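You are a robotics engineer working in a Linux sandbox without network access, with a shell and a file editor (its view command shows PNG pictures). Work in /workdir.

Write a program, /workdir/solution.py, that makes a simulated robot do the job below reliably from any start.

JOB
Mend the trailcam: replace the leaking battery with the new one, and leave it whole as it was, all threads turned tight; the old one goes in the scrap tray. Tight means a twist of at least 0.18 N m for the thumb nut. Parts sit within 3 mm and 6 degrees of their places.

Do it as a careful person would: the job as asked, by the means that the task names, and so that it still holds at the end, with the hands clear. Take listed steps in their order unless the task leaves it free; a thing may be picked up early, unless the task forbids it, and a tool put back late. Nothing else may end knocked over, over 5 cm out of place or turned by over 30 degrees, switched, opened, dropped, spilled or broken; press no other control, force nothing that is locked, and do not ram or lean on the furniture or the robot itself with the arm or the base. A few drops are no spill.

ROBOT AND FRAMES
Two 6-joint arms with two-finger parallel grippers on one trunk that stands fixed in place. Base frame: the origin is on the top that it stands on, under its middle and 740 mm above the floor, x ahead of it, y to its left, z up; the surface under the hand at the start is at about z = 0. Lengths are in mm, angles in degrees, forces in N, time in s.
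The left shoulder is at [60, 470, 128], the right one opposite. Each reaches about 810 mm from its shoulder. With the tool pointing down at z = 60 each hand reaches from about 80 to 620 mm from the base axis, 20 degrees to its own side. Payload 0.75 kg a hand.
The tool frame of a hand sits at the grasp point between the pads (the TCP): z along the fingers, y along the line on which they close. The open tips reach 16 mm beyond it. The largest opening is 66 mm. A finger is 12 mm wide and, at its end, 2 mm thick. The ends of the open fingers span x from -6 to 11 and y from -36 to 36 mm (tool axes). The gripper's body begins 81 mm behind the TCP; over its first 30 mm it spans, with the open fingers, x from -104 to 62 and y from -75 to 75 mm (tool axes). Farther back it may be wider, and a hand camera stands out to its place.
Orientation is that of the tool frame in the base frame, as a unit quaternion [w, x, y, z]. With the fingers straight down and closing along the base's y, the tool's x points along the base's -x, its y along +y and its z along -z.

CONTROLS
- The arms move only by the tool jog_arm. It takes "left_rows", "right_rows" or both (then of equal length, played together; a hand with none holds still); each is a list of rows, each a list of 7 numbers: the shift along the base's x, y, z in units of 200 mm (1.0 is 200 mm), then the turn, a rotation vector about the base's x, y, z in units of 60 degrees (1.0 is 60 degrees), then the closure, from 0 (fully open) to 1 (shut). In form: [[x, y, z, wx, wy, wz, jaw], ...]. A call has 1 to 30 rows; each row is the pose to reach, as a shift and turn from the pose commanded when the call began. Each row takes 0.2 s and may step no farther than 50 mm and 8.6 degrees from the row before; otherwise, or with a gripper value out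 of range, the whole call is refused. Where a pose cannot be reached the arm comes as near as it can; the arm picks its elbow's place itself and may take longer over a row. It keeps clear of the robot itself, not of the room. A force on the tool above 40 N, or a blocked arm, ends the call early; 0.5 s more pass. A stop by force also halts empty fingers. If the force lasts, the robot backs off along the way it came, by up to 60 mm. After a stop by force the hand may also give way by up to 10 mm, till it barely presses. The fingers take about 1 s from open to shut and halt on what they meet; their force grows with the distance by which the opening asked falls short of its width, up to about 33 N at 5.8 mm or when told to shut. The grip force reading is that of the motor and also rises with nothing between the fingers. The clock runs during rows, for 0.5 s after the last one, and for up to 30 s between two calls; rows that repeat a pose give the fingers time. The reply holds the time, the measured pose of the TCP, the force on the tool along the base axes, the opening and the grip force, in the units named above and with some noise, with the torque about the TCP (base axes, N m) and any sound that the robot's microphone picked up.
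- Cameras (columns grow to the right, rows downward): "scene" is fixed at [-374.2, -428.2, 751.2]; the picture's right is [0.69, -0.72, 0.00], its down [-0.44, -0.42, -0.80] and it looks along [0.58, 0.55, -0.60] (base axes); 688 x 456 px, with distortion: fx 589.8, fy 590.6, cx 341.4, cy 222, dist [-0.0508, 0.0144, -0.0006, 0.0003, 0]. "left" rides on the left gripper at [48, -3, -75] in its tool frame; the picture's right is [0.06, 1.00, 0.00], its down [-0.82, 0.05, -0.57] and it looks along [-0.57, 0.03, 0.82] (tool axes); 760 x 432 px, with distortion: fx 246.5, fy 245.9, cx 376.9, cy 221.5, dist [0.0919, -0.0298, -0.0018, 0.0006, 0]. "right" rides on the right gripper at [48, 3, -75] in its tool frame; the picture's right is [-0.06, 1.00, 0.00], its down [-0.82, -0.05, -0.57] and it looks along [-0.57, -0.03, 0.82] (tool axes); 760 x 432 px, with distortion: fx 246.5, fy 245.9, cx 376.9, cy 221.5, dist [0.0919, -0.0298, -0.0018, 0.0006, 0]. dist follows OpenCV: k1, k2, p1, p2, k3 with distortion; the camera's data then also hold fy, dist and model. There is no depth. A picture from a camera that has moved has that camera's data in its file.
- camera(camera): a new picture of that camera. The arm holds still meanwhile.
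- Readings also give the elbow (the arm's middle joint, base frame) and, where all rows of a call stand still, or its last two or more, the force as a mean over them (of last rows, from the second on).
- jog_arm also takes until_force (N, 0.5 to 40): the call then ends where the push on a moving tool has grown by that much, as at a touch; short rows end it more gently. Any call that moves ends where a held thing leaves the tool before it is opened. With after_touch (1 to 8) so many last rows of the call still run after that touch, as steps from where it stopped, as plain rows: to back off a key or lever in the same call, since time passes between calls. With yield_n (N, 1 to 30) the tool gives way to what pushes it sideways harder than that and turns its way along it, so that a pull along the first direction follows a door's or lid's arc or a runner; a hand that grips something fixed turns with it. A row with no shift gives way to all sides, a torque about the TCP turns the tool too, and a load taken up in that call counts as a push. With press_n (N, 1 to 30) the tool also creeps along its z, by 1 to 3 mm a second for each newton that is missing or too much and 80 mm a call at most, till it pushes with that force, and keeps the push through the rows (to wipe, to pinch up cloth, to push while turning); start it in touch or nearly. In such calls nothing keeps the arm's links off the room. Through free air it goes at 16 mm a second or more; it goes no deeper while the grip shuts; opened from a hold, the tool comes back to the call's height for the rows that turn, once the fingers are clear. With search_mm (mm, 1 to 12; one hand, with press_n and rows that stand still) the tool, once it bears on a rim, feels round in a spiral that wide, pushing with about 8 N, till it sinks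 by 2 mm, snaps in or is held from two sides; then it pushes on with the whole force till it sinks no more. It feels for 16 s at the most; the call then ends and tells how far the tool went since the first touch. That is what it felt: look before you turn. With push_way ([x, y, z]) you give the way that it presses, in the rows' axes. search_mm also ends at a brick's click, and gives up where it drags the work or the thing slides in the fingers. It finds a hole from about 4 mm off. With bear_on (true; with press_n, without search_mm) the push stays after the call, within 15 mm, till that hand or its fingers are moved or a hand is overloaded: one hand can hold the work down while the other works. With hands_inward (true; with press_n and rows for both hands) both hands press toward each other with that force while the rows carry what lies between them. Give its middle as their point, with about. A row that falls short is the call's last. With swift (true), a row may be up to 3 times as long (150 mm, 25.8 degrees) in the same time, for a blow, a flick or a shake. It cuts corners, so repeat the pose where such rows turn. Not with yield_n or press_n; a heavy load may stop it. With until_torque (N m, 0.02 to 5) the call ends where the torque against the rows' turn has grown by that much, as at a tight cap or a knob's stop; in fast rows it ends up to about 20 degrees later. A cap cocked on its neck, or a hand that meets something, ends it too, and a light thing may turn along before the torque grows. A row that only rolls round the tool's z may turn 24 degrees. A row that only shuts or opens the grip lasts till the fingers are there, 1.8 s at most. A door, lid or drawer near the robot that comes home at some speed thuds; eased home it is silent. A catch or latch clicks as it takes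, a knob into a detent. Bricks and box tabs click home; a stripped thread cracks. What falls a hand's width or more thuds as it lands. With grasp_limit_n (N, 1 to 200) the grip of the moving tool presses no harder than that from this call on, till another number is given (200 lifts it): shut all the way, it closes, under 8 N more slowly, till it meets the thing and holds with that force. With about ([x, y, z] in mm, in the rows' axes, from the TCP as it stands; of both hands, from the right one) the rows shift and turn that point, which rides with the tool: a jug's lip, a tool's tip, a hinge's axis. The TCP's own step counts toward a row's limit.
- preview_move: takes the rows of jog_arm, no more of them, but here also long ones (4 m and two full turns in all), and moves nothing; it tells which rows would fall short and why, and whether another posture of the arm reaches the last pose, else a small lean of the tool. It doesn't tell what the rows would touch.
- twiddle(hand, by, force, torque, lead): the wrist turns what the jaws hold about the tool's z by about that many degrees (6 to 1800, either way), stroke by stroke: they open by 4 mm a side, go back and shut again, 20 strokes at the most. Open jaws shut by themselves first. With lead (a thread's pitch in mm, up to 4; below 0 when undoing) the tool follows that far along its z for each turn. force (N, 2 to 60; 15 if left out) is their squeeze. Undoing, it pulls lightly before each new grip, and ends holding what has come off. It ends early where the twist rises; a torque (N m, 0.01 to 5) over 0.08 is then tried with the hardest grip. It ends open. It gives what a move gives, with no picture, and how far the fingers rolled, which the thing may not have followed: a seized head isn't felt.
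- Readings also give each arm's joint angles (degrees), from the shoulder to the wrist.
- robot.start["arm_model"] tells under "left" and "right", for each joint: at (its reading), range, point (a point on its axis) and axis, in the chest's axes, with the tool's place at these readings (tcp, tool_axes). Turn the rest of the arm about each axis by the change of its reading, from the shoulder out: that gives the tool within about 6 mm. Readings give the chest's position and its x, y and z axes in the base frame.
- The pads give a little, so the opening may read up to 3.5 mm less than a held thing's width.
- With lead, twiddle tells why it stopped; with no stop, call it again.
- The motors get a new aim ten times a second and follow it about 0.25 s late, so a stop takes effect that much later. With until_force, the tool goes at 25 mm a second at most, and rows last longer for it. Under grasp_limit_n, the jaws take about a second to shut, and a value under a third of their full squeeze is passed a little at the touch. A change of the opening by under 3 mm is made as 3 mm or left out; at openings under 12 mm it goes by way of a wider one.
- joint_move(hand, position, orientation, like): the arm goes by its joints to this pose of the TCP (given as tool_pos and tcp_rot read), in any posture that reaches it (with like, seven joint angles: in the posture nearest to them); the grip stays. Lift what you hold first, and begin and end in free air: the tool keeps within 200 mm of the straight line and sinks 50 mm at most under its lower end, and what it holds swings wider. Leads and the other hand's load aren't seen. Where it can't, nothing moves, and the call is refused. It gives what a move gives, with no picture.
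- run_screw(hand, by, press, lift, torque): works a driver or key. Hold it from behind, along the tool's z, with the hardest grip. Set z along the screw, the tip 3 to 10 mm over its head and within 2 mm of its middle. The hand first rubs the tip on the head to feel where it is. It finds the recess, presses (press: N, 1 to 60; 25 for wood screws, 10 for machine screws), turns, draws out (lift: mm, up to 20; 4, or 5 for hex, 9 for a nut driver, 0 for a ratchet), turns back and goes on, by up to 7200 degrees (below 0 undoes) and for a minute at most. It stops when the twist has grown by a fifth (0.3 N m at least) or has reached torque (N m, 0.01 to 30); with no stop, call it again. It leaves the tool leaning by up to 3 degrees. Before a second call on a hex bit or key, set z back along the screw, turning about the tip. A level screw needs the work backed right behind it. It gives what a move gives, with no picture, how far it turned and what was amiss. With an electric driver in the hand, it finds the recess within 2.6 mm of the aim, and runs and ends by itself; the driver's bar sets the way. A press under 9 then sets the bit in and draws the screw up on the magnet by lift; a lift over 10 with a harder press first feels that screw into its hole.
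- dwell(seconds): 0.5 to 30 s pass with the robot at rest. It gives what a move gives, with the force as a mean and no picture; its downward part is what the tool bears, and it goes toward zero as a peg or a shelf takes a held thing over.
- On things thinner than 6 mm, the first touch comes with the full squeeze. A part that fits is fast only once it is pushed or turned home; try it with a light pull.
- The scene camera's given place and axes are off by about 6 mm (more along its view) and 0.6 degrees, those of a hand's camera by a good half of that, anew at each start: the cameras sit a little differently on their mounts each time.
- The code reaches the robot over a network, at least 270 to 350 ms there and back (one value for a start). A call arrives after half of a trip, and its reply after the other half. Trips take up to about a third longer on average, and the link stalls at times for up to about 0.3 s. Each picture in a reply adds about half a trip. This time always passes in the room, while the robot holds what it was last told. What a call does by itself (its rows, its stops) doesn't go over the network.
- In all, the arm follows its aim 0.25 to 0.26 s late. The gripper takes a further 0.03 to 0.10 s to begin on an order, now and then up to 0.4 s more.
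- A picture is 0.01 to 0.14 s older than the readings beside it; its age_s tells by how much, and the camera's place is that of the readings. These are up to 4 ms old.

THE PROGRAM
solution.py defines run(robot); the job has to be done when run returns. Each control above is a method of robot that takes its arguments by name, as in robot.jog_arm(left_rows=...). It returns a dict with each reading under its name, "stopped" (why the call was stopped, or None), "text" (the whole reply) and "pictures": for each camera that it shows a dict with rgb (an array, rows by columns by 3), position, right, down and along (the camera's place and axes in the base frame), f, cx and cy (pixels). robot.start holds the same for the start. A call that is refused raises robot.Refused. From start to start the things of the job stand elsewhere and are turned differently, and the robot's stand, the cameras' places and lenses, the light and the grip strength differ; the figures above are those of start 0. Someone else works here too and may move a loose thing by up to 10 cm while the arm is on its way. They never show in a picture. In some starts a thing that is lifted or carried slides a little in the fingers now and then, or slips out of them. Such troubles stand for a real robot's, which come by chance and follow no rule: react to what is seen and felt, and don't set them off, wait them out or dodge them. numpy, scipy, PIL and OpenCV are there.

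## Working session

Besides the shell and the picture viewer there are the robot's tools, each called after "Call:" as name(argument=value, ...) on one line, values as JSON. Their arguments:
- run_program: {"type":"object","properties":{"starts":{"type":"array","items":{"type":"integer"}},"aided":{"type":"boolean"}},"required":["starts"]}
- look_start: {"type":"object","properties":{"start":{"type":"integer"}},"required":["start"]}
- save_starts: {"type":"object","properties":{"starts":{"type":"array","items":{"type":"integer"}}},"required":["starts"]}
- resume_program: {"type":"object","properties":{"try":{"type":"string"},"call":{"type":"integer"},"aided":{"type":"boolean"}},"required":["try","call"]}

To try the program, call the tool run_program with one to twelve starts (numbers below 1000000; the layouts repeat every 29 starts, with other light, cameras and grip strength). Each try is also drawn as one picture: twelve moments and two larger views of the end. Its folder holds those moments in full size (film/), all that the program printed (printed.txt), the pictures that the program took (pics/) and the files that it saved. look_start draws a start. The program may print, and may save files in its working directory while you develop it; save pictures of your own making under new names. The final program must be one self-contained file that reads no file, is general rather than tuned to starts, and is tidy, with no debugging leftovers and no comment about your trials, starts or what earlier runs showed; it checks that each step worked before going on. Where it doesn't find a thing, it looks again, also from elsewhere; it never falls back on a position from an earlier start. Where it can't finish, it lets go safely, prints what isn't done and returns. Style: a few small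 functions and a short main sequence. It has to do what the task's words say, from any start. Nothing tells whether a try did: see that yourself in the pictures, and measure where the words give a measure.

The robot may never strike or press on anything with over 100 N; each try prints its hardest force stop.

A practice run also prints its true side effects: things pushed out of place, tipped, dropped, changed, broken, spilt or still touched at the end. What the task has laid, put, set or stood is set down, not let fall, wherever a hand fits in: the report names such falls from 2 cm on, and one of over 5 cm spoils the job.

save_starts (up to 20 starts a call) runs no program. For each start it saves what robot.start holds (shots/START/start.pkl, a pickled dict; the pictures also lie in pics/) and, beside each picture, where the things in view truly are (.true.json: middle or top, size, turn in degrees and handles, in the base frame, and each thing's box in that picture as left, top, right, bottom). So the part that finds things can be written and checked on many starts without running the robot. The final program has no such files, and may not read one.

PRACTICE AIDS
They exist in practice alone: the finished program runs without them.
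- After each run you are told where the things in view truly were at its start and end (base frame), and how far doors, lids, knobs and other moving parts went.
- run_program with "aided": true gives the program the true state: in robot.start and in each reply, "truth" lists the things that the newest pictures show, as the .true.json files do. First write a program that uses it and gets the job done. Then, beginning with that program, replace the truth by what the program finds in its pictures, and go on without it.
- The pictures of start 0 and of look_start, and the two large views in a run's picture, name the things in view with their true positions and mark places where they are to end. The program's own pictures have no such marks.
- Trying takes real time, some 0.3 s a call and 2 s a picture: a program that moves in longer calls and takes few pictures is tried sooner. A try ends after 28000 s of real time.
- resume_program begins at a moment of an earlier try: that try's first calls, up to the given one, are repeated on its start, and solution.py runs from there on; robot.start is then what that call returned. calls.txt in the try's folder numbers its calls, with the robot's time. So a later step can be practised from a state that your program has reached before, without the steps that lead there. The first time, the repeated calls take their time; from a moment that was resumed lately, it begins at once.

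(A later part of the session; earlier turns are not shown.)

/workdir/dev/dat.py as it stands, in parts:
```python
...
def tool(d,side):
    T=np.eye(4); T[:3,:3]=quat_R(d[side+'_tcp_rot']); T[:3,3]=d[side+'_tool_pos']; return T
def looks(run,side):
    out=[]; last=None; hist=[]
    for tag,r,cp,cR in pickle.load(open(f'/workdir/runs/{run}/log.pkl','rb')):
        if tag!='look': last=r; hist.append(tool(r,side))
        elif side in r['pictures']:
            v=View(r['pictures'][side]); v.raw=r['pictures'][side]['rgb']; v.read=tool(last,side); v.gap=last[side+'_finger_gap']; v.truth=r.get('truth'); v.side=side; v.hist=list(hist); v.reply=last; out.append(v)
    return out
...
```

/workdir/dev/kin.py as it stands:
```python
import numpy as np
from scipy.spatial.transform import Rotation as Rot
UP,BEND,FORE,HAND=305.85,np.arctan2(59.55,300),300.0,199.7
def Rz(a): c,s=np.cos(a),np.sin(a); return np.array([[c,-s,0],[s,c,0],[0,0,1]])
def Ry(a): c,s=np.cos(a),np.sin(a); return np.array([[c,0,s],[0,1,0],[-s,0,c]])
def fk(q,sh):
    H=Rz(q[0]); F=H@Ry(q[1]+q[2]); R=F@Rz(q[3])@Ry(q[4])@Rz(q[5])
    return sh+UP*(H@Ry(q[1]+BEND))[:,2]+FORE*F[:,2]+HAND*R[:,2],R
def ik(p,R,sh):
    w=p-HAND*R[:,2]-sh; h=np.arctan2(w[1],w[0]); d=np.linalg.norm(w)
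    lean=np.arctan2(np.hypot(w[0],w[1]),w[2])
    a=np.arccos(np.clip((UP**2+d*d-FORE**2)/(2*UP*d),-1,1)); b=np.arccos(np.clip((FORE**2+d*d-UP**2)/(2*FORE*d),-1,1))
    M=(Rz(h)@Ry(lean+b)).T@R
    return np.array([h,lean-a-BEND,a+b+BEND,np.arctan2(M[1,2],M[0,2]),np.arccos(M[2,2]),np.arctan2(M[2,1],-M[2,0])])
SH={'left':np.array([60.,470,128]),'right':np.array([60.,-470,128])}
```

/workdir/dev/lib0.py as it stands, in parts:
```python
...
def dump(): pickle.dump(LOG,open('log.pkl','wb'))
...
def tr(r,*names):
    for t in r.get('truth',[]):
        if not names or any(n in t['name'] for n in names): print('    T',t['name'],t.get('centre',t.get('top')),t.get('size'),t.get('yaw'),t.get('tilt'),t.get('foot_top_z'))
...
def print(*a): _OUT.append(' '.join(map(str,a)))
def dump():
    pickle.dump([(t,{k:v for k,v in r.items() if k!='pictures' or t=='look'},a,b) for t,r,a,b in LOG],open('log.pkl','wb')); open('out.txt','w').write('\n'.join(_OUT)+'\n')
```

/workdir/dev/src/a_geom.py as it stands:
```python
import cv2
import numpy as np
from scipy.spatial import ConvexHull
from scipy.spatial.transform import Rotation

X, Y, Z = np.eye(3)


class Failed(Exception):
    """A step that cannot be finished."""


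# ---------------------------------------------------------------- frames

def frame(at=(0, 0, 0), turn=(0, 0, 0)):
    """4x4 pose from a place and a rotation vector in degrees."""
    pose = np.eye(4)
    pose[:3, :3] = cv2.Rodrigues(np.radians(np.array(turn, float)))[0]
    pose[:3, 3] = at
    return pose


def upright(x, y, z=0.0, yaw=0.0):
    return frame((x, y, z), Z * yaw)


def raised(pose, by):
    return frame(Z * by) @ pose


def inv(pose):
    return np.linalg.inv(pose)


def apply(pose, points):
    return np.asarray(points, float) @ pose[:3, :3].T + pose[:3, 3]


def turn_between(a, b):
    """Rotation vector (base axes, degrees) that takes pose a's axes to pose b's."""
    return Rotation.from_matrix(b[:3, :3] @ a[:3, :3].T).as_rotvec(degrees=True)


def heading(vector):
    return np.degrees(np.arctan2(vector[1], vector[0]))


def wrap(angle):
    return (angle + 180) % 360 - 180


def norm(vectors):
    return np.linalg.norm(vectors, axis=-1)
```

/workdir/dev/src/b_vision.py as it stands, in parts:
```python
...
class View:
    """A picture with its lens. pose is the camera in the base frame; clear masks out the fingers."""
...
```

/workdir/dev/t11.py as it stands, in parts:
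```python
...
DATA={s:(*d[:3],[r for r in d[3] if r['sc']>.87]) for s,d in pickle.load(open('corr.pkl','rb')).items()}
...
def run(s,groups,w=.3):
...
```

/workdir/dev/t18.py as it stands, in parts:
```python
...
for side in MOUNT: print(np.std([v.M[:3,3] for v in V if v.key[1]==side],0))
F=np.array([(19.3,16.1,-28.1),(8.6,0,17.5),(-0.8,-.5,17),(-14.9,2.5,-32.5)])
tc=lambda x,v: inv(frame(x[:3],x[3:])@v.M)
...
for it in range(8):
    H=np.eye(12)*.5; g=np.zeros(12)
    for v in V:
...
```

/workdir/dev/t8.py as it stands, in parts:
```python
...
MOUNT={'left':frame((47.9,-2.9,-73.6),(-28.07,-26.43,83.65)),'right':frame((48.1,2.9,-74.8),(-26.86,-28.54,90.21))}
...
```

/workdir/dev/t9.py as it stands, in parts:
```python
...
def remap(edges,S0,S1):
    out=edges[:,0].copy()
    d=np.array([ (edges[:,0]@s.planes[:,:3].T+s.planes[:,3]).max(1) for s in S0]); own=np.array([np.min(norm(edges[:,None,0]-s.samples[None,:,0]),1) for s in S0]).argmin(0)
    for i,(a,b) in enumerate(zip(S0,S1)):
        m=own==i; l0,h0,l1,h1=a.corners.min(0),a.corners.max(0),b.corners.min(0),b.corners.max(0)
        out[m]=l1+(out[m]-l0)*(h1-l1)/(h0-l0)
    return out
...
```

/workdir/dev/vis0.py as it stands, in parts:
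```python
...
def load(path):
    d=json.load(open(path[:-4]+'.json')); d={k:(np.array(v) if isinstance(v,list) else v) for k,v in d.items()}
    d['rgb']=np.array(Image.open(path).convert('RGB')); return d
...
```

View /workdir/pics/a.png

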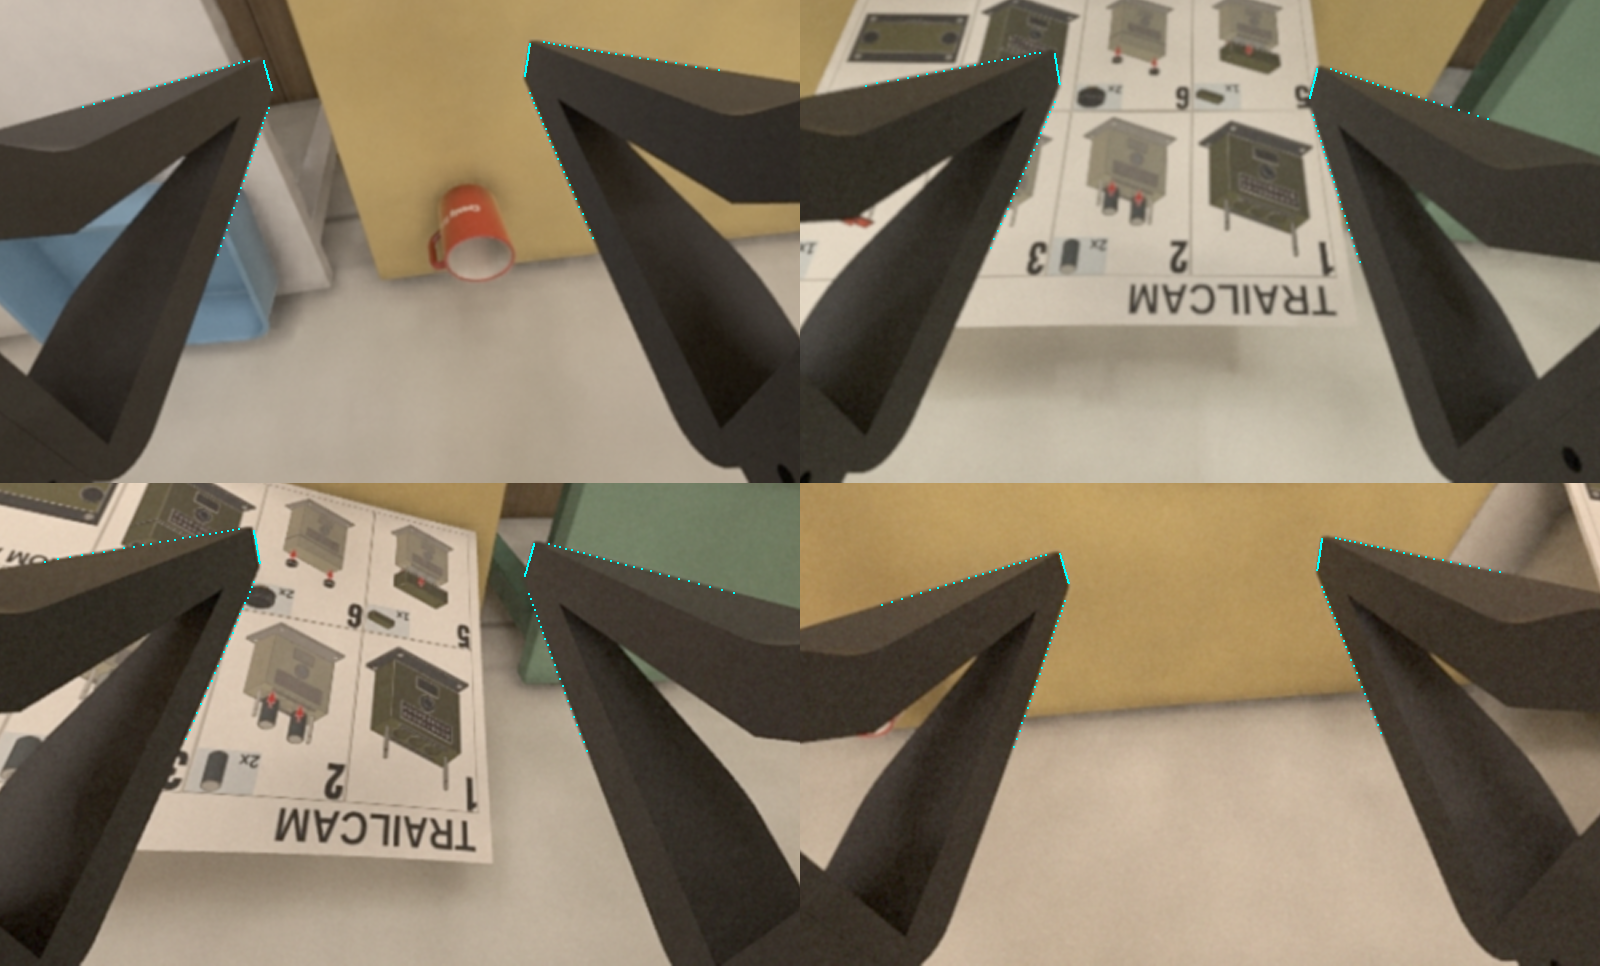

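```bash
cd /workdir/dev && sed -i 's/H=np.eye(12)\*.5; g/H=np.eye(12)*.5; H[[2,5,8,11],[2,5,8,11]]=1e7; g/; s/(8.6,0,17.5),(-0.8,-.5,17)/(8.8,0,16.5),(-0.5,-.5,16.5)/' t18.py && OMP_NUM_THREADS=1 python3 t18.py | tail -16; cat > t19.py <<'EOF'
exec(open('t8.py').read().split("if __name__")[0])
for s,side in((0,'right'),(2,'left'),(5,'left'),(13,'left')):
    M=np.array([inv(v.read)@v.pose for v in looks(f'007_start{s}',side)])
    d=pickle.load(open(f'../shots/{s}/start.pkl','rb')); M0=inv(tool(d,side))@View(d['pictures'][side]).pose
    print(s,M[:,:3,3].mean(0),M[:,:3,3].std(0),M0[:3,3],turn_between(MOUNT[side],M.mean(0)),turn_between(MOUNT[side],M0), np.std([turn_between(MOUNT[side],m) for m in M],0))
EOF
python3 t19.py
```

```text
6 98 [-0.001  0.353  0.315 -0.032 -0.001 -0.006] [2.849 1.923 3.437 0.149 0.097 0.189] 0.9861111111111112
7 98 [-0.049  0.397  0.462 -0.04  -0.002  0.007] [2.84  1.874 3.353 0.139 0.096 0.178] 0.9861111111111112
[[ 17.858  19.674 -28.1  ]
 [  9.149  -0.278  16.5  ]
 [ -1.133  -0.346  16.5  ]
 [-16.582   3.369 -32.5  ]]
[(np.float64(0.86), (76, 'right')), (np.float64(0.87), (57, 'left')), (np.float64(0.88), (58, 'left')), (np.float64(0.89), (87, 'left')), (np.float64(0.9), (19, 'left')), (np.float64(0.9), (20, 'left')), (np.float64(0.9), (38, 'left')), (np.float64(0.9), (47, 'left'))]
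(0, 'right') [-2.701  2.476  4.552 -0.149 -0.011  0.216] 1.0
(2, 'left') [-3.572  0.53  -0.353  0.074 -0.029 -0.209] 0.9652777777777778
(4, 'left') [-0.502  4.522  4.682 -0.093  0.164 -0.268] 0.9444444444444444
(5, 'left') [ 0.093  1.169  2.681 -0.046 -0.124 -0.039] 0.9861111111111112
(13, 'left') [-4.543  2.041  2.645  0.049  0.048 -0.357] 0.9236111111111112
[-3.028  1.894  5.41 ] [-0.167  0.01  -0.007]
[-3.78  -0.134 -2.004] [-0.134 -0.072 -0.042]
[0.497 1.    1.392] [-0.069 -0.377 -0.02 ]
[-4.729  1.755  2.166] [-0.335  0.24  -0.025]
0 [ 48.102   2.932 -74.796] [0.316 0.329 0.186] [ 48.234   2.487 -74.742] [ 0.001 -0.036  0.019] [-0.026 -0.025  0.081] [0.083 0.075 0.067]
2 [ 47.896  -2.95  -73.651] [0.294 0.296 0.232] [ 47.928  -3.507 -73.354] [-0.025 -0.014 -0.003] [-0.086 -0.055  0.024] [0.071 0.063 0.063]
5 [ 47.985  -2.96  -73.825] [0.263 0.271 0.234] [ 48.34   -3.156 -73.741] [ 0.002 -0.046 -0.026] [-0.033 -0.065  0.004] [0.07  0.048 0.039]
13 [ 47.834  -2.844 -73.355] [0.337 0.347 0.242] [ 47.537  -3.305 -73.442] [0.013 0.04  0.019] [-0.177  0.04   0.009] [0.094 0.092 0.073]
```

```bash
cd /workdir/dev && cat > t20.py <<'EOF'
exec(open('t11.py').read().split("if __name__=='__main__':\n  for G")[0])
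for w in (0,.5,1):
  for s in DATA:
    side,W,M,rows=DATA[s]
    for r in rows:
        kin.UP,kin.FORE,kin.HAND=305.85,300,199.7
        T=(1-w)*r['read']+w*r['cam']@inv(MOUNT[side]); r['q']=kin.ik(T[:3,3],Rotation.from_matrix(T[:3,:3]).as_matrix(),kin.SH[side])
    run(s,['off','mount','base'])
EOF
OMP_NUM_THREADS=1 python3 t20.py | cut -c1-60
```

```text
0 rms px 0.48 err [0.326 0.308 0.268] off [ 1.01  -0.798  1.
2 rms px 0.40 err [0.178 0.573 0.491] off [ 0.058 -0.975  0.
5 rms px 0.40 err [0.261 0.448 0.321] off [-0.447  0.113  0.
13 rms px 0.40 err [0.196 0.34  0.308] off [ 0.118 -0.59  -0
0 rms px 0.35 err [0.216 0.268 0.237] off [ 0.982 -0.871  1.
2 rms px 0.36 err [0.164 0.544 0.475] off [ 0.094 -1.133  0.
5 rms px 0.32 err [0.182 0.385 0.24 ] off [-0.486  0.018  0.
13 rms px 0.33 err [0.144 0.273 0.27 ] off [ 0.091 -0.404 -0
0 rms px 0.31 err [0.159 0.287 0.264] off [ 0.955 -0.945  1.
2 rms px 0.36 err [0.191 0.535 0.504] off [ 0.13  -1.292  0.
5 rms px 0.31 err [0.163 0.367 0.205] off [-0.525 -0.075  0.
13 rms px 0.33 err [0.168 0.272 0.296] off [ 0.065 -0.208 -0
```

```bash
cd /workdir/dev && mkdir -p old && cp src/b_vision.py old/b_vision0.py && cat > src/b_vision.py <<'EOF'
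# ---------------------------------------------------------------- outlines in pictures

class Solid:
    """A convex piece of a thing, with sample points along its edges."""

    def __init__(self, corners):
        self.corners = np.array(corners, float)
        hull = ConvexHull(self.corners)
        self.planes = np.unique(hull.equations.round(6), axis=0)
        samples = []
        for i, others in enumerate(hull.neighbors):
            for j in others[others > i]:
                one, two = hull.equations[[i, j], :3]
                if one @ two < 0.9999:
                    a, b = self.corners[np.intersect1d(hull.simplices[i], hull.simplices[j])]
                    count = int(np.ceil(norm(b - a) / 1.5))
                    samples += [(a + (b - a) * (k + 0.5) / count, (b - a) / norm(b - a), one, two)
                                for k in range(count)]
        self.samples = np.array(samples)

    def rim(self, eye):
        """Point, tangent and outward direction of the edges that bound the solid as seen from eye."""
        facing = np.einsum('nij,nj->ni', self.samples[:, 2:], eye - self.samples[:, 0]) > 0
        point, tangent, one, two = self.samples[facing[:, 0] != facing[:, 1]].transpose(1, 0, 2)
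        outward = np.cross(tangent, eye - point)
        outward *= (np.sign((outward * (one + two)).sum(1)) / (norm(outward) + 1e-9))[:, None]
        return np.stack([point, tangent, outward], 1)

    def meets(self, points, eye):
        """Whether the line of sight through each point meets the solid."""
        height = self.planes[:, :3] @ eye + self.planes[:, 3]
        slope = (points - eye) @ self.planes[:, :3].T + 1e-9
        cross = -height / slope
        return np.where(slope < 0, cross, 0).max(1) < np.where(slope > 0, cross, np.inf).min(1)


def block(length, width, low, high):
    return Solid([(x * length / 2, y * width / 2, z) for x in (-1, 1) for y in (-1, 1) for z in (low, high)])


def drum(radius, low, high, centres=((0, 0),)):
    """An upright cylinder, or with several centres a block with rounded corners."""
    return Solid([(x + radius * np.cos(a), y + radius * np.sin(a), z)
                  for x, y in centres for a in np.radians(range(0, 360, 10)) for z in (low, high)])


def sample(image, pixels):
    """Image values at pixels (any leading shape); zero outside."""
    flat = np.asarray(pixels, np.float32).reshape(-1, 2)
    padded = np.resize(flat, (len(flat) // 1000 + 1, 1000, 2))
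    values = cv2.remap(image, padded, None, cv2.INTER_LINEAR).reshape(-1, *image.shape[2:])
    return values[:len(flat)].reshape(pixels.shape[:-1] + image.shape[2:])


def colour_masks(rgb):
    """Masks of the colours that matter, judged against the yellow table in the same picture."""
    logs = np.log(cv2.GaussianBlur(rgb, (0, 0), 0.8) + 6)
    warm, yellow, light = logs[..., 0] - logs[..., 1], logs[..., 1] - logs[..., 2], logs.mean(2)
    table = (yellow > min(0.3, yellow.max() - 0.1)) & (abs(warm - 0.2) < 0.25) & (light > np.median(light))
    warm, yellow, light = (tone - np.median(tone[table]) for tone in (warm, yellow, light))
    masks = {'table': (abs(warm - 0.02) < 0.13) & (abs(yellow - 0.02) < 0.22) & (light > -1.0),
             'green': (warm < -0.09) & (yellow > -0.38) & (light < -0.25),
             'red': warm > 0.33,
             'black': (yellow < -0.28) & (light < -0.55) & (warm < 0.1),
             'blue': warm + yellow < -0.9}
    masks['mixed'] = ~masks['table'] & ~masks['red']
    return {name: cv2.morphologyEx(mask.astype(np.uint8), cv2.MORPH_CLOSE, np.ones((3, 3)))
            for name, mask in masks.items()}


class View:
    """A picture with its lens. pose is the camera's place; clear masks out the fingers."""

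    CHANNELS = np.array([[0.4, 1.0, 0.0], [0.45, -1.0, 1.0], [0.15, 0.0, -1.0]], np.float32)  # light, red, yellow

    def __init__(self, picture):
        self.rgb = cv2.GaussianBlur(np.asarray(picture['rgb'], np.float32), (0, 0), 0.7)
        self.focal = np.array([picture['f'], picture.get('fy', picture['f'])])
        self.centre = np.array([picture['cx'], picture['cy']])
        self.dist = np.array(picture.get('dist', np.zeros(5)), float)
        self.pose = frame(picture['position'])
        self.pose[:3, :3] = Rotation.from_matrix([picture[key] for key in ('right', 'down', 'along')]).as_matrix().T
        self.clear = np.zeros(self.rgb.shape[:2], np.uint8)
        self.clear[3:-3, 3:-3] = 1
        self.colours = colour_masks(self.rgb)

    def pixels(self, points):
        """Pixels of points given in the camera's frame."""
        k1, k2, p1, p2, k3 = self.dist
        x, y = points[:, :2].T / np.maximum(points[:, 2], 1.0)
        r2 = np.minimum(x * x + y * y, 3.2)
        gain = 1 + r2 * (k1 + r2 * (k2 + r2 * k3))
        bent = np.c_[x * gain + 2 * p1 * x * y + p2 * (r2 + 2 * x * x),
                     y * gain + 2 * p2 * x * y + p1 * (r2 + 2 * y * y)]
        return np.clip(bent * self.focal + self.centre, -2e4, 2e4)

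    def point(self, pixel, height):
        """The point at this height that a pixel shows; far off where it shows none."""
        plain = cv2.undistortPoints(((pixel - self.centre) / self.focal)[None, None], np.eye(3), self.dist)
        ray = self.pose[:3, :3] @ np.append(plain, 1)
        return self.pose[:3, 3] + ray * (height - self.pose[2, 3]) / min(ray[2], -0.01)

    def shows(self, colour, points):
        """Which of these points are in sight and have the colour."""
        return sample(self.colours[colour] & self.clear, self.pixels(apply(inv(self.pose), points))) > 0

    def outline(self, solids, to_camera):
        """Samples of a thing's silhouette, where this picture should show it."""
        eye = inv(to_camera)[:3, 3]
        edges = np.concatenate([solid.rim(eye) for solid in solids])
        edges = edges[sample(self.clear, self.pixels(apply(to_camera, edges[:, 0]))) > 0]
        for solid in solids:
            edges = edges[~solid.meets(edges[:, 0] + 0.5 * edges[:, 2], eye)]
        return edges

    def trace(self, edges, to_camera):
        """Edge samples in the picture: pixel, unit tangent, outward unit normal, and pixels per mm of edge."""
        at = self.pixels(apply(to_camera, edges[:, 0]))
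        along, outward = (self.pixels(apply(to_camera, edges[:, 0] + edges[:, k])) - at for k in (1, 2))
        size = norm(along) + 1e-9
        along /= size[:, None]
        across = along[:, ::-1] * (1, -1)
        return at, along, across * np.sign((across * outward).sum(1, keepdims=True)), size

    def match(self, edges, to_camera, span):
        """For each edge sample: the best edge pixel within span across it, its normal, strength and size."""
        at, along, across, size = self.trace(edges, to_camera)
        steps = np.arange(-span - 1.5, span + 1.6, 0.5)
        line = at[:, None] + steps[:, None] * across[:, None]
        tone = sum(sample(self.rgb, line + k * along[:, None]) for k in (-1.5, 0, 1.5)) @ self.CHANNELS / 3
        change = tone[:, 4:] - tone[:, :-4]
        slope, free = norm(change), sample(self.clear, line) > 0
        before, here, after = slope[:, :-2], slope[:, 1:-1], slope[:, 2:]
        peak = (here >= before) & (here > after) & free[:, :-6] & free[:, 6:]
        onto_table = np.where(change[:, 1:-1, 2] > 0, 1, 0.25)
        contrast = peak * here * onto_table / (tone[..., 0].mean(1, keepdims=True) + 20)
        best = np.arange(len(at)), (contrast * np.exp(-(steps[3:-3] / span) ** 2)).argmax(1)
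        refine = (after - before)[best] / np.maximum(2 * here - before - after, 1e-3)[best] / 4
        offset = steps[3:-3][best[1]] + np.clip(refine, -0.25, 0.25)
        strength = np.clip((contrast[best] - 0.04) / 0.12, 0, 1)
        return at + offset[:, None] * across, across, strength, np.minimum(size, 1.5)

    def fit(self, outline, to_camera, mean, doubt, start=None, spans=(10, 7, 5, 3, 2, 2)):
        """Finds the parameters x, of this prior mean and covariance, that lay an outline on the picture's edges.

        to_camera(x) is the thing's pose in the camera and outline(pose) its edge samples.
        Returns the share of the outline that lies on an edge, x, and the covariance of x.
        """
        x, prior = mean if start is None else start, np.linalg.inv(doubt)
        for span in spans:
            edges = outline(to_camera(x))
            if len(edges) < 15:
                return 0.0, mean, doubt
            found, across, strength, size = self.match(edges, to_camera(x), span)
            miss, *nudged = [((self.pixels(apply(to_camera(x + nudge), edges[:, 0])) - found) * across).sum(1)
                             for nudge in np.vstack([0 * x, np.eye(len(x)) * 0.01])]
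            slopes, step = (np.transpose(nudged) - miss[:, None]) / 0.01, 0 * x
            for cut in np.linspace(1.5, 0.6, 6) * span:
                weight = 0.3 * strength * size * np.clip(1 - ((miss + slopes @ step) / cut) ** 2, 0, 1) ** 2
                known = slopes.T * weight @ slopes + prior
                step = -np.linalg.solve(known, slopes.T @ (weight * miss) + prior @ (x - mean))
            x = x + step
        share = np.average((abs(miss + slopes @ step) < 1.0) & (strength > 0.2), weights=size)
        return share, x, np.linalg.inv(known)

    def likeness(self, thing, pose):
        """How well the thing's colour fills its silhouette at this pose and stays out of a ring round it."""
        to_camera = inv(self.pose) @ pose
        shapes = [self.pixels(apply(to_camera, solid.corners)) for solid in thing.solids]
        ring = int(np.clip(7 * self.focal[0] / norm(to_camera[:3, 3]), 3, 15))
        low = np.clip(np.vstack(shapes).min(0) - ring - 1, 0, None).astype(int)
        high = np.clip(np.vstack(shapes).max(0) + ring + 2, 0, None).astype(int)
        window = np.s_[low[1]:high[1], low[0]:high[0]]
        clear, colour = self.clear[window], self.colours[thing.colour][window]
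        if not clear.any():
            return 0.0
        inside = np.zeros_like(clear)
        hulls = [cv2.convexHull(np.int32((shape - low) * 8)) for shape in shapes]
        for hull in hulls:
            cv2.fillConvexPoly(inside, hull, 1, shift=3)
        around = (cv2.dilate(inside, np.ones((2 * ring + 1,) * 2)) - inside) & clear
        area = max(inside.sum(), max(map(cv2.contourArea, hulls)) / 64)
        inside &= clear
        return (inside & colour).sum() / max(inside.sum(), 0.75 * area) - (around & colour).sum() / (around.sum() + 1)


EOF
cat > src/c_things.py <<'EOF'
# ---------------------------------------------------------------- the things

STUD_X, STUD_TOP, CELL_PITCH, CELL_FLOOR = 56, 180, 30, 97
BODY = [block(150, 90, 0, 3), block(133, 51.3, 3, 94), block(136, 52, 94, 125)]
NUT = [drum(13.15, 6, 16.7), drum(8, 0, 6)]
COVER = [block(136, 52, 0, 40)]
BAR = [block(126, 18, 0, 4), block(54, 12, 4, 12.5)]
CELL = [drum(13, 0, 49)]
TRAY = [drum(8, 0, 25, [(x, y) for x in (-47, 47) for y in (-34.5, 34.5)])]


class Thing:
    """Its frame is at the middle of its foot, x along its length. It is taken across its width."""

    def __init__(self, name, solids, colour, grip_height=0.0, seat=None):
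        self.name, self.solids, self.colour, self.grip_height = name, solids, colour, grip_height
        corners = np.vstack([solid.corners for solid in solids])
        self.length, self.width, self.height = corners.max(0) - corners.min(0)
        self.round = self.length < 1.1 * self.width
        self.pose = self.seat = seat

    @property
    def seated(self):
        return self.seat is not None and self.pose is self.seat


def climb(view, thing, place):
    """Moves a guess [x, y, z, yaw] of a thing's place uphill in likeness."""
    best = view.likeness(thing, upright(*place))
    ways = np.array([(1, 0, 0, 0), (0, 1, 0, 0)] + [(0, 0, 0, 1)] * (not thing.round))
    for stride in (8, 8, 8, 4, 4, 2, 2, 1):
        for way in np.vstack([ways, -ways]):
            score = view.likeness(thing, upright(*place + stride * way))
            if score > best:
                best, place = score, place + stride * way
    return best, upright(*place)


def sightings(view, thing, floor=0.0):
    """Poses at which the picture seems to show the thing standing, with their likeness, the best first."""
    patches = cv2.morphologyEx(view.colours[thing.colour] & view.clear, cv2.MORPH_OPEN, np.ones((3, 3)))
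    _, _, stats, middles = cv2.connectedComponentsWithStats(patches)
    found = []
    for area, middle in zip(stats[1:, 4], middles[1:]):
        x, y, _ = at = view.point(middle, floor + thing.height / 2)
        size = area * (norm(at - view.pose[:3, 3]) / view.focal[0]) ** 2 / (thing.length * thing.width)
        if -100 < x < 650 and abs(y) < 650 and size > 0.2:
            guesses = [np.array([x, y, floor, yaw]) for yaw in range(0, 1 if thing.round else 180, 15)]
            found.append(climb(view, thing, max(guesses, key=lambda place: view.likeness(thing, upright(*place)))))
    return sorted(found, key=lambda sighting: -sighting[0])


EOF
cat > src/d_arm.py <<'EOF'
# ---------------------------------------------------------------- an arm

UPPER_ARM, ELBOW_BEND, FOREARM, HAND, FULL_GAP = 305.85, 11.227, 300.0, 199.7, 66.0
MOUNTS = {'left': frame((47.9, -2.9, -73.6), (-28.07, -26.43, 83.65)),
          'right': frame((48.1, 2.9, -74.8), (-26.86, -28.54, 90.21))}
FINGER_EDGE = np.array([(17.7, 19.7, -28.1), (9.0, -0.3, 16.5), (-1.3, -0.35, 16.5), (-16.7, 3.4, -32.5)])
FINGER_ROOT = np.array([(34, 70, -50), (-25, 5.4, -59), (-25, 70, -59)])
JOINT_SLACK = np.array([0.18, 0.62, 0.4, 0.12, 0.18, 0.2])
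DOWN = frame(turn=X * 180)


def forward(joints):
    """The tool's pose, seen from the shoulder."""
    swing, lift, elbow, twist, wrist, roll = joints
    return (frame(turn=Z * swing) @ frame(turn=Y * (lift + ELBOW_BEND)) @ frame(Z * UPPER_ARM, Y * (elbow - ELBOW_BEND))
            @ frame(Z * FOREARM, Z * twist) @ frame(turn=Y * wrist) @ frame(Z * HAND, Z * roll))


def backward(pose):
    """The joints, elbow up, for a pose seen from the shoulder."""
    wrist = apply(pose, -Z * HAND)
    span, swing = norm(wrist), heading(wrist)
    lean = heading((wrist[2], norm(wrist[:2])))
    upper, fore = (np.degrees(np.arccos(min(1, (a * a + span * span - b * b) / (2 * a * span))))
                   for a, b in ((UPPER_ARM, FOREARM), (FOREARM, UPPER_ARM)))
    rest = inv(frame(turn=Z * swing) @ frame(turn=Y * (lean + fore))) @ pose
    return np.array([swing, lean - upper - ELBOW_BEND, upper + fore + ELBOW_BEND, heading(rest[:2, 2]),
                     np.degrees(np.arccos(rest[2, 2])), heading((-rest[2, 0], rest[2, 1]))])


def yielding(joints, press):
    """How far the soft joints give under the arm's weight while the hand presses down with this force."""
    upper, fore = np.sin(np.radians(joints[1] + np.array([ELBOW_BEND, joints[2]])))
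    return np.array([0, 1.05 * upper + 0.53 * fore - 0.05 * press * (upper + fore), (0.4 - 0.05 * press) * fore, 0, 0, 0])


def finger_outline():
    edges = []
    for side in (-1, 1):
        corners = (FINGER_EDGE + Y * FULL_GAP / 2) * (1, side, 1)
        edges += [(a + (b - a) * part, (b - a) / norm(b - a), -side * Y)
                  for a, b in zip(corners, corners[1:]) for part in np.linspace(0.1, 0.9, 24)]
    return np.array(edges)


class Arm:
    """One arm with its camera. Poses are true ones: the readings are corrected by what the pictures have shown.

    errors holds the shift and turn of the arm's stand, the offsets of its joints, the shift and turn of its
    camera, and the shift and turn by which the reading of one picture is off.
    """

    SPREAD = np.array([30, 30, 6, 0.7, 0.7, 3] + [1, 1, 1, 3, 2.5, 2] + [0.5, 0.5, 0.7, 0.25, 0.25, 0.25]
                      + [0.2, 0.2, 0.2, 0.05, 0.05, 0.05])

    def __init__(self, robot, side):
        self.robot, self.side, self.reply = robot, side, robot.start
        self.outward = 1 if side == 'left' else -1
        self.shoulder = frame((60, 470 * self.outward, 128))
        self.errors, self.doubt = np.zeros(24), np.diag(self.SPREAD ** 2)
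        self.mount = MOUNTS[side]
        self.bias, self.slack = np.zeros(6), JOINT_SLACK.copy()
        self.aim, self.jaw = None, 0.0
        self.calibrated = False
        self.load, self.hold = None, None

    def read(self, name):
        return self.reply[f'{self.side}_{name}']

    @property
    def joints(self):
        pose = frame(self.read('tool_pos'), Rotation.from_quat(np.roll(self.read('tcp_rot'), -1)).as_rotvec(True))
        return backward(inv(self.shoulder) @ pose)

    @property
    def pose(self):
        return self.stand(self.errors) @ forward(self.joints + self.errors[6:12])

    def stand(self, errors):
        return self.shoulder @ frame(errors[:3], errors[3:6])

    def solve(self, pose):
        return backward(inv(self.stand(self.errors)) @ pose) - self.errors[6:12]

    def reaches(self, pose):
        _, _, elbow, _, wrist, roll = self.solve(pose)
        return 28 < elbow < 160 and wrist < 122 and abs(roll) < 165

    def camera(self, errors, joints):
        return (self.stand(errors) @ forward(joints + errors[6:12])
                @ frame(errors[12:15] + errors[18:21], errors[15:18] + errors[21:]) @ self.mount)

    def look(self):
        view = View(self.robot.camera(camera=self.side)['pictures'][self.side])
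        view.joints = backward(inv(self.shoulder) @ view.pose @ inv(MOUNTS[self.side]))
        view.pose = self.camera(self.errors, view.joints)
        for side in (-1, 1):
            corners = (np.vstack([FINGER_EDGE, FINGER_ROOT]) + Y * self.read('finger_gap') / 2) * (1, side, 1)
            hull = cv2.convexHull(np.int32(view.pixels(apply(inv(self.mount), corners))))
            cv2.fillConvexPoly(view.clear, hull, 0)
            cv2.polylines(view.clear, [hull], True, 0, 7)
        return view

    def find_mount(self):
        """Finds where the camera sits on the hand, by the open fingers in its picture."""
        view, edges = View(self.robot.camera(camera=self.side)['pictures'][self.side]), finger_outline()
        fits = [view.fit(lambda pose: edges, lambda x: inv(frame(x[:3], x[3:]) @ MOUNTS[self.side]), np.zeros(6),
                         np.diag([8, 4, 11, 0.06, 0.06, 0.06]), np.array([a, b, 0.0, 0, 0, 0]))
                for a in (-6, -2, 2, 6) for b in (-3, 0, 3)]
        share, x, _ = max(fits, key=lambda fit: fit[0])
        if share > 0.6:
            self.mount = frame(x[:3], x[3:]) @ MOUNTS[self.side]
        return share > 0.6

    def register(self, view, solids, place):
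        """Corrects the arm's errors, and the view's pose, by a thing of known place in the picture."""
        def fit(start):
            return view.fit(lambda pose: view.outline(solids, pose), lambda x: inv(self.camera(x, view.joints)) @ place,
                            self.errors, self.doubt, start, (5, 3, 2, 2) if self.calibrated else (14, 10, 7, 5, 3, 2, 2))
        share, errors, doubt = fit(self.errors)
        if share < 0.9:
            share, errors, doubt = fit(errors)
        if share < 0.78:
            return False
        view.pose = self.camera(errors, view.joints)
        self.errors[:18], self.doubt[:18, :18] = errors[:18], doubt[:18, :18]
        self.doubt[:3, :3] += 0.01 * np.eye(3)
        return True

    def send(self, rows, **limits):
        """Plays rows of shift and turn. After a stop the commanded pose is no longer known."""
        rows = [[*map(float, shift / 200), *map(float, turn / 60), self.jaw] for shift, turn in rows]
        self.reply = self.robot.jog_arm(**{f'{self.side}_rows': rows}, **limits)
        return self.reply['stopped']

    def reset_aim(self):
        """In free air: commands the pose that holds the arm where it is, so that the command is known."""
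        joints = self.joints
        self.aim = joints - yielding(joints, 0)
        pose = self.shoulder @ forward(self.aim)
        self.reply = self.robot.joint_move(hand=self.side, position=pose[:3, 3].tolist(),
                                           orientation=np.roll(Rotation.from_matrix(pose[:3, :3]).as_quat(), 1).tolist())

    def move(self, goal, pace=30.0, press=None):
        """Goes straight to a pose, leading each joint by its sag and friction. press: the force that it is to bear."""
        start, end = self.joints, self.solve(goal)
        here, there = forward(start)[:3, 3], forward(end)[:3, 3]
        turn = abs(end - start)[[0, 3, 5]].sum() + abs((end - start)[[1, 2, 4]].sum())
        count = int(max(norm(there - here) / pace, turn / 7)) + 1
        aims, way, last = [], np.zeros(6), start
        for part in np.r_[np.linspace(0, 1, count + 1)[1:], 1, 1]:
            pose = forward(start + (end - start) * part)
            pose[:3, 3] = here + (there - here) * part
            joints = backward(pose)
            way, last = np.clip(way + (joints - last) / 0.1, -1, 1), joints
            aims.append(joints - yielding(joints, press or 0) + self.bias + way * self.slack)
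        aims.append(aims[-1] - way * self.slack)
        for part in np.array_split(aims, len(aims) // 24 + 1):
            origin, self.aim = forward(self.aim), part[-1]
            stopped = self.send([((pose - origin)[:3, 3], turn_between(origin, pose)) for pose in map(forward, part)])
            if stopped:
                raise Stopped(stopped)
        if press is None:
            short = np.clip(end - self.joints, -0.6, 0.6) * (abs(way) > 0.9)
            self.bias += 0.3 * short
            self.slack = np.clip(self.slack + 0.2 * short * way, 0.4 * JOINT_SLACK, 2 * JOINT_SLACK)

    def settle(self, goal, tip=10.0, within=0.5):
        """Brings the point that lies tip beyond the TCP onto the goal's axis. The last bit is left to the wrist,
        which is finer than the arm. Returns the goal with the slight lean that this takes."""
        point, leaned = apply(goal, Z * tip), goal
        for _ in range(8):
            self.move(leaned, 15)
            wrist = apply(self.pose, -Z * HAND)
            leaned = goal.copy()
            if norm(wrist - apply(goal, -Z * HAND)) < 2.2:
                axis = (point - wrist) / norm(point - wrist)
                leaned = frame(turn=np.degrees(np.cross(goal[:3, 2], axis))) @ goal
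                leaned[:3, 3] = wrist + axis * HAND
                if norm((apply(self.pose, Z * tip) - point)[:2]) < within:
                    break
        return raised(leaned, goal[2, 3] - leaned[2, 3])

    def lower(self, goal, force, step=3.0):
        """Feels its way down toward and past the goal till it bears with this force. Returns the height left."""
        press, left = 0.0, self.pose[2, 3] - goal[2, 3]
        while press < force - step and left > -8:
            self.move(raised(goal, left - step), 1.5, press)
            gained, left = left - self.pose[2, 3] + goal[2, 3], self.pose[2, 3] - goal[2, 3]
            press = max(0.0, press + 1.5 * (step - gained) - 1)
        return left

    def roll(self, by, pace=22.0, **limits):
        """Rolls the wrist alone; by above 0 is clockwise from above. Returns why it stopped, if it did."""
        axis = forward(self.aim)[:3, 2]
        stopped = self.send([(0 * Z, axis * angle) for angle in np.linspace(0, by, int(abs(by) / pace) + 2)[1:]], **limits)
        self.aim[5] = self.joints[5] if stopped else self.aim[5] + by
        return stopped

    def open(self, gap=FULL_GAP):
        self.jaw = float(max(0.0, 1 - gap / FULL_GAP))
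        self.send([(0 * Z, 0 * Z)])

    def shut(self, force=200):
        self.jaw = 1.0
        self.send([(0 * Z, 0 * Z)], grasp_limit_n=force)
        return self.read('finger_gap')


EOF
python3 - <<'EOF'
p='/workdir/dev/src/a_geom.py'; s=open(p).read()
s=s.replace('''    """A step that cannot be finished."""
''','''    """A step that cannot be finished."""


class Stopped(Failed):
    """A move that the robot ended early."""
''')
open(p,'w').write(s)
EOF
cat > wrap.py <<'EOF'


# ================================================================ DEV LOGGING (not in the final file)
import pickle as _pk, traceback as _tb, time as _time, sys as _sys
_LOG, _OUT, _N = [], [], [0]
np.set_printoptions(precision=2, suppress=True, linewidth=200)
def dbg(*a): _OUT.append('      # ' + ' '.join(map(str, a)))
def P(T): return None if T is None else f'{T[:3,3].round(1)} yaw {heading(T[:3,0]):.1f} z {T[:3,2].round(3)}'
class _Robot:
    def __init__(s, r): s.r = r; s.start = r.start; s.Refused = r.Refused; s.tr = {}
    def __getattr__(s, name):
        def call(**kw):
            f = _sys._getframe(1); st = []
            while f and f.f_code.co_name not in ('run',):
                if not f.f_code.co_name.startswith(('_', '<', 'send')): st.append(f.f_code.co_name)
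                f = f.f_back
            tag = '/'.join(st[::-1][-4:])
            try: r = getattr(s.r, name)(**kw)
            except s.Refused as e:
                _OUT.append(f'REFUSED {tag} {name} {e} {str(kw)[:600]}'); raise
            _N[0] += 1
            side = kw.get('hand') or kw.get('camera') or ('left' if 'left_rows' in kw else 'right')
            _LOG.append((_N[0], tag, name, kw, {k: v for k, v in r.items() if k != 'pictures' or name == 'camera'}))
            if name == 'camera': _OUT.append(f'{_N[0]} {tag} PICTURE {side}')
            else:
                g = lambda k: r[f'{side}_{k}']
                extra = {k: v for k, v in r.items() if not k.startswith(('left_', 'right_', 'chest')) and k not in ('text', 'pictures', 'truth', 'time') and v}
                _OUT.append(f"{_N[0]} {tag} t={r['time']} {side[0]} p={g('tool_pos')} j7={g('joint angles')[6]} F={g('contact_force')} Tz={g('ft_torque')[2]} gap={g('finger_gap')}/{g('grip_force')} {extra or ''}")
            now = {(t['name'], str(t.get('centre', t.get('top'))), t.get('yaw'), t.get('tilt')) for t in r.get('truth') or []}
            for k in sorted(now - set(s.tr), key=str): _OUT.append(f'      T {k}')
            s.tr.update(dict.fromkeys(now))
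            return r
        return call
def _spy(owner, name, say):
    old = getattr(owner, name) if not isinstance(owner, dict) else owner[name]
    def _new(*a, **k):
        r = old(*a, **k); t = say(r, *a, **k)
        if t is not None: dbg(name, t)
        return r
    owner.__setitem__(name, _new) if isinstance(owner, dict) else setattr(owner, name, _new)
_FITS, _CAL = [], []
def _fit(r, view, outline, to_camera, *a, **k):
    T = to_camera(r[1]); e = outline(T); _FITS.append((getattr(view, 'n', _N[0]), r[0], view.pixels(apply(T, e[:, 0])).astype(np.float32), T))
    if hasattr(view, 'n'): return f'share {r[0]:.2f} n {len(e)}' + (f' x {r[1]}' if len(r[1]) < 10 else '')
def _look(v, arm): v.n = _N[0]; _CAL.append((v.n, arm.side, arm.errors.copy(), arm.doubt.copy(), arm.mount.copy(), v.pose.copy(), np.packbits(v.clear), None if arm.hold is None else arm.hold.copy()))
_spy(View, 'fit', _fit); _spy(Arm, 'look', _look)
_spy(Arm, 'register', lambda r, arm, *a: f'{r} {arm.errors[:18]}')
_spy(Arm, 'move', lambda r, arm, goal, pace=0, press=None: f'to {goal[:3,3].round(1)} err {(arm.pose - goal)[:3,3].round(1)} dq {arm.joints - arm.solve(goal)} press {press and round(press,1)}')
_spy(Arm, 'settle', lambda r, arm, *a, **k: f'bias {arm.bias} slack {arm.slack}')
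_spy(Arm, 'lower', lambda r, *a, **k: f'left {r:.1f}')
_spy(globals(), 'sightings', lambda r, v, t, *a, **k: f'{t.name} ' + '; '.join(f'{s:.2f} {p[:2,3].round(0)} {heading(p[:3,0]):.0f}' for s, p in r[:3]))
def print(*a): _OUT.append('PRINT ' + ' '.join(map(str, a))); _sys.stdout.write(' '.join(map(str, a)) + '\n')
_run = run
def run(robot):
    t = _time.process_time()
    try: _run(_Robot(robot))
    except Exception: print(_tb.format_exc()[-900:])
    finally:
        _OUT.append(f'cpu {_time.process_time() - t:.1f}')
        open('out.txt', 'w').write('\n'.join(_OUT) + '\n')
        for e in _LOG:
            for p in (e[4].get('pictures') or {}).values(): p['rgb'] = cv2.imencode('.png', np.asarray(p['rgb'], np.uint8))[1]
        _pk.dump((_LOG, _FITS, _CAL), open('log.pkl', 'wb'))
EOF
df -h /workdir | tail -1
```

```text
/dev/vda        252G  1.9G   80G   3% /
```

```bash
cd /workdir/dev && cat > lay.py <<'EOF'
import json,glob,numpy as np
def layout(s):
    D={}
    for f in glob.glob(f'/workdir/shots/{s}/pics/*.true.json'):
        j=json.load(open(f)); j=j if isinstance(j,list) else j['things']
        for t in j: D[t['name']]=t
    return D
if __name__=='__main__':
  for s in range(29):
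    D=layout(s); out=f'{s:2d}'
    for n in('top cover','new battery','scrap tray','leaflet'):
        if n in D:
            c=np.array(D[n]['centre'][:2]); out+=f' | {n[:7]} {c[0]:4.0f},{c[1]:4.0f}'+(' L%3.0f R%3.0f'%(np.hypot(*(c-(60,470))),np.hypot(*(c-(60,-470)))) if n!='leaflet' else ' %d'%D[n]['yaw'])
    print(out)
EOF
python3 lay.py
```

```text
 0 | top cov  140, -30 L506 R447 | new bat  149,-170 L646 R313 | leaflet  450, 368 -103
 1 | top cov  290, 120 L419 R633 | new bat  154,  55 L426 R533 | scrap t  279, 347 L251 R846 | leaflet  532, 450 -77
 2 | top cov  240,  70 L439 R569 | new bat   99,  87 L385 R558 | scrap t  251, 267 L279 R761 | leaflet  457, 391 -92
 3 | top cov  140,  70 L408 R546 | new bat  277, 123 L409 R631 | scrap t   39, 262 L209 R732 | leaflet  364, 393 -75
 4 | top cov  240,  70 L439 R569 | new bat  290, 237 L327 R743 | scrap t  101, 249 L225 R720 | leaflet  513, 471 -91
 5 | top cov  290, 120 L419 R633 | new bat  117,  34 L440 R507 | scrap t  185, 271 L235 R751
 6 | top cov  240,  70 L439 R569 | new bat  316,  -9 L543 R527 | scrap t  307, 236 L340 R748 | leaflet  539, 476 -92
 7 | top cov  190, 120 L373 R604 | new bat  313,  68 L475 R595 | scrap t  122, 307 L174 R779 | leaflet  524, 431 -81
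 8 | top cov  140,  70 L408 R546 | new bat  143,-161 L636 R320 | scrap t   83, 251 L220 R721 | leaflet  434, 401 -91
 9 | top cov  190,  20 L468 R507 | new bat   -2,-174 L647 R302 | scrap t  174, 285 L217 R764 | leaflet  474, 413 -105
10 | top cov  290, 120 L419 R633 | new bat  128,  62 L414 R536 | scrap t  257, 343 L234 R837 | leaflet  522, 446 -102
11 | top cov  290, 120 L419 R633 | new bat  129, 106 L370 R580 | scrap t  215, 258 L263 R744 | leaflet  625, 394 -83
12 | top cov  240, 120 L394 R617 | new bat  167, 245 L249 R723 | scrap t   76, 162 L308 R632 | leaflet  568, 461 -78
13 | top cov  140,  70 L408 R546 | new bat  242,  32 L474 R534 | leaflet  391, 383 -96
14 | top cov  140,  70 L408 R546 | new bat  271, 184 L355 R687 | scrap t  177, 230 L267 R710 | leaflet  432, 361 -92
15 | top cov  290, 120 L419 R633 | new bat  155, -68 L546 R413 | scrap t  226, 261 L267 R750 | leaflet  574, 420 -108
16 | top cov  290, 120 L419 R633 | new bat  173,  59 L426 R541 | scrap t  283, 287 L288 R789 | leaflet  625, 410 -84
17 | top cov  240, 120 L394 R617 | new bat  182,-132 L614 R359 | scrap t  358, 335 L327 R858
18 | top cov  290,  70 L461 R587 | new bat  179,-124 L606 R366 | scrap t  244, 254 L284 R747 | leaflet  511, 373 -111
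19 | top cov  140,  70 L408 R546 | new bat  267,  62 L458 R571 | scrap t  197, 203 L300 R687 | leaflet  406, 421 -94
20 | top cov  290, 120 L419 R633 | new bat  120, 187 L289 R660 | scrap t  230, 271 L262 R760 | leaflet  597, 440 -107
21 | top cov  140,  70 L408 R546 | new bat  191, 223 L280 R705 | scrap t   58, 230 L240 R700 | leaflet  369, 355 -102
22 | top cov  240,  70 L439 R569 | new bat  113, 118 L356 R590 | scrap t  141, 265 L220 R739 | leaflet  537, 460 -107
23 | top cov  240,  70 L439 R569 | new bat  329,  58 L492 R593 | scrap t  259, 298 L263 R793 | leaflet  549, 398 -90
24 | top cov  240,  70 L439 R569 | new bat  318, 221 L359 R738 | scrap t  281, 384 L237 R882 | leaflet  533, 435 -88
25 | top cov  140,  70 L408 R546 | new bat  138,-175 L650 R305 | scrap t   59, 270 L200 R740 | leaflet  386, 477 -101
26 | top cov  190, 120 L373 R604 | new bat  215, 257 L263 R743 | scrap t  101, 268 L206 R739 | leaflet  417, 328 -107
27 | top cov  140,  70 L408 R546 | new bat  287,  46 L481 R564 | scrap t   75, 225 L245 R695 | leaflet  354, 383 -98
28 | top cov  190, 120 L373 R604 | new bat  165,-163 L642 R324 | scrap t  138, 281 L204 R755 | leaflet  488, 403 -81
```

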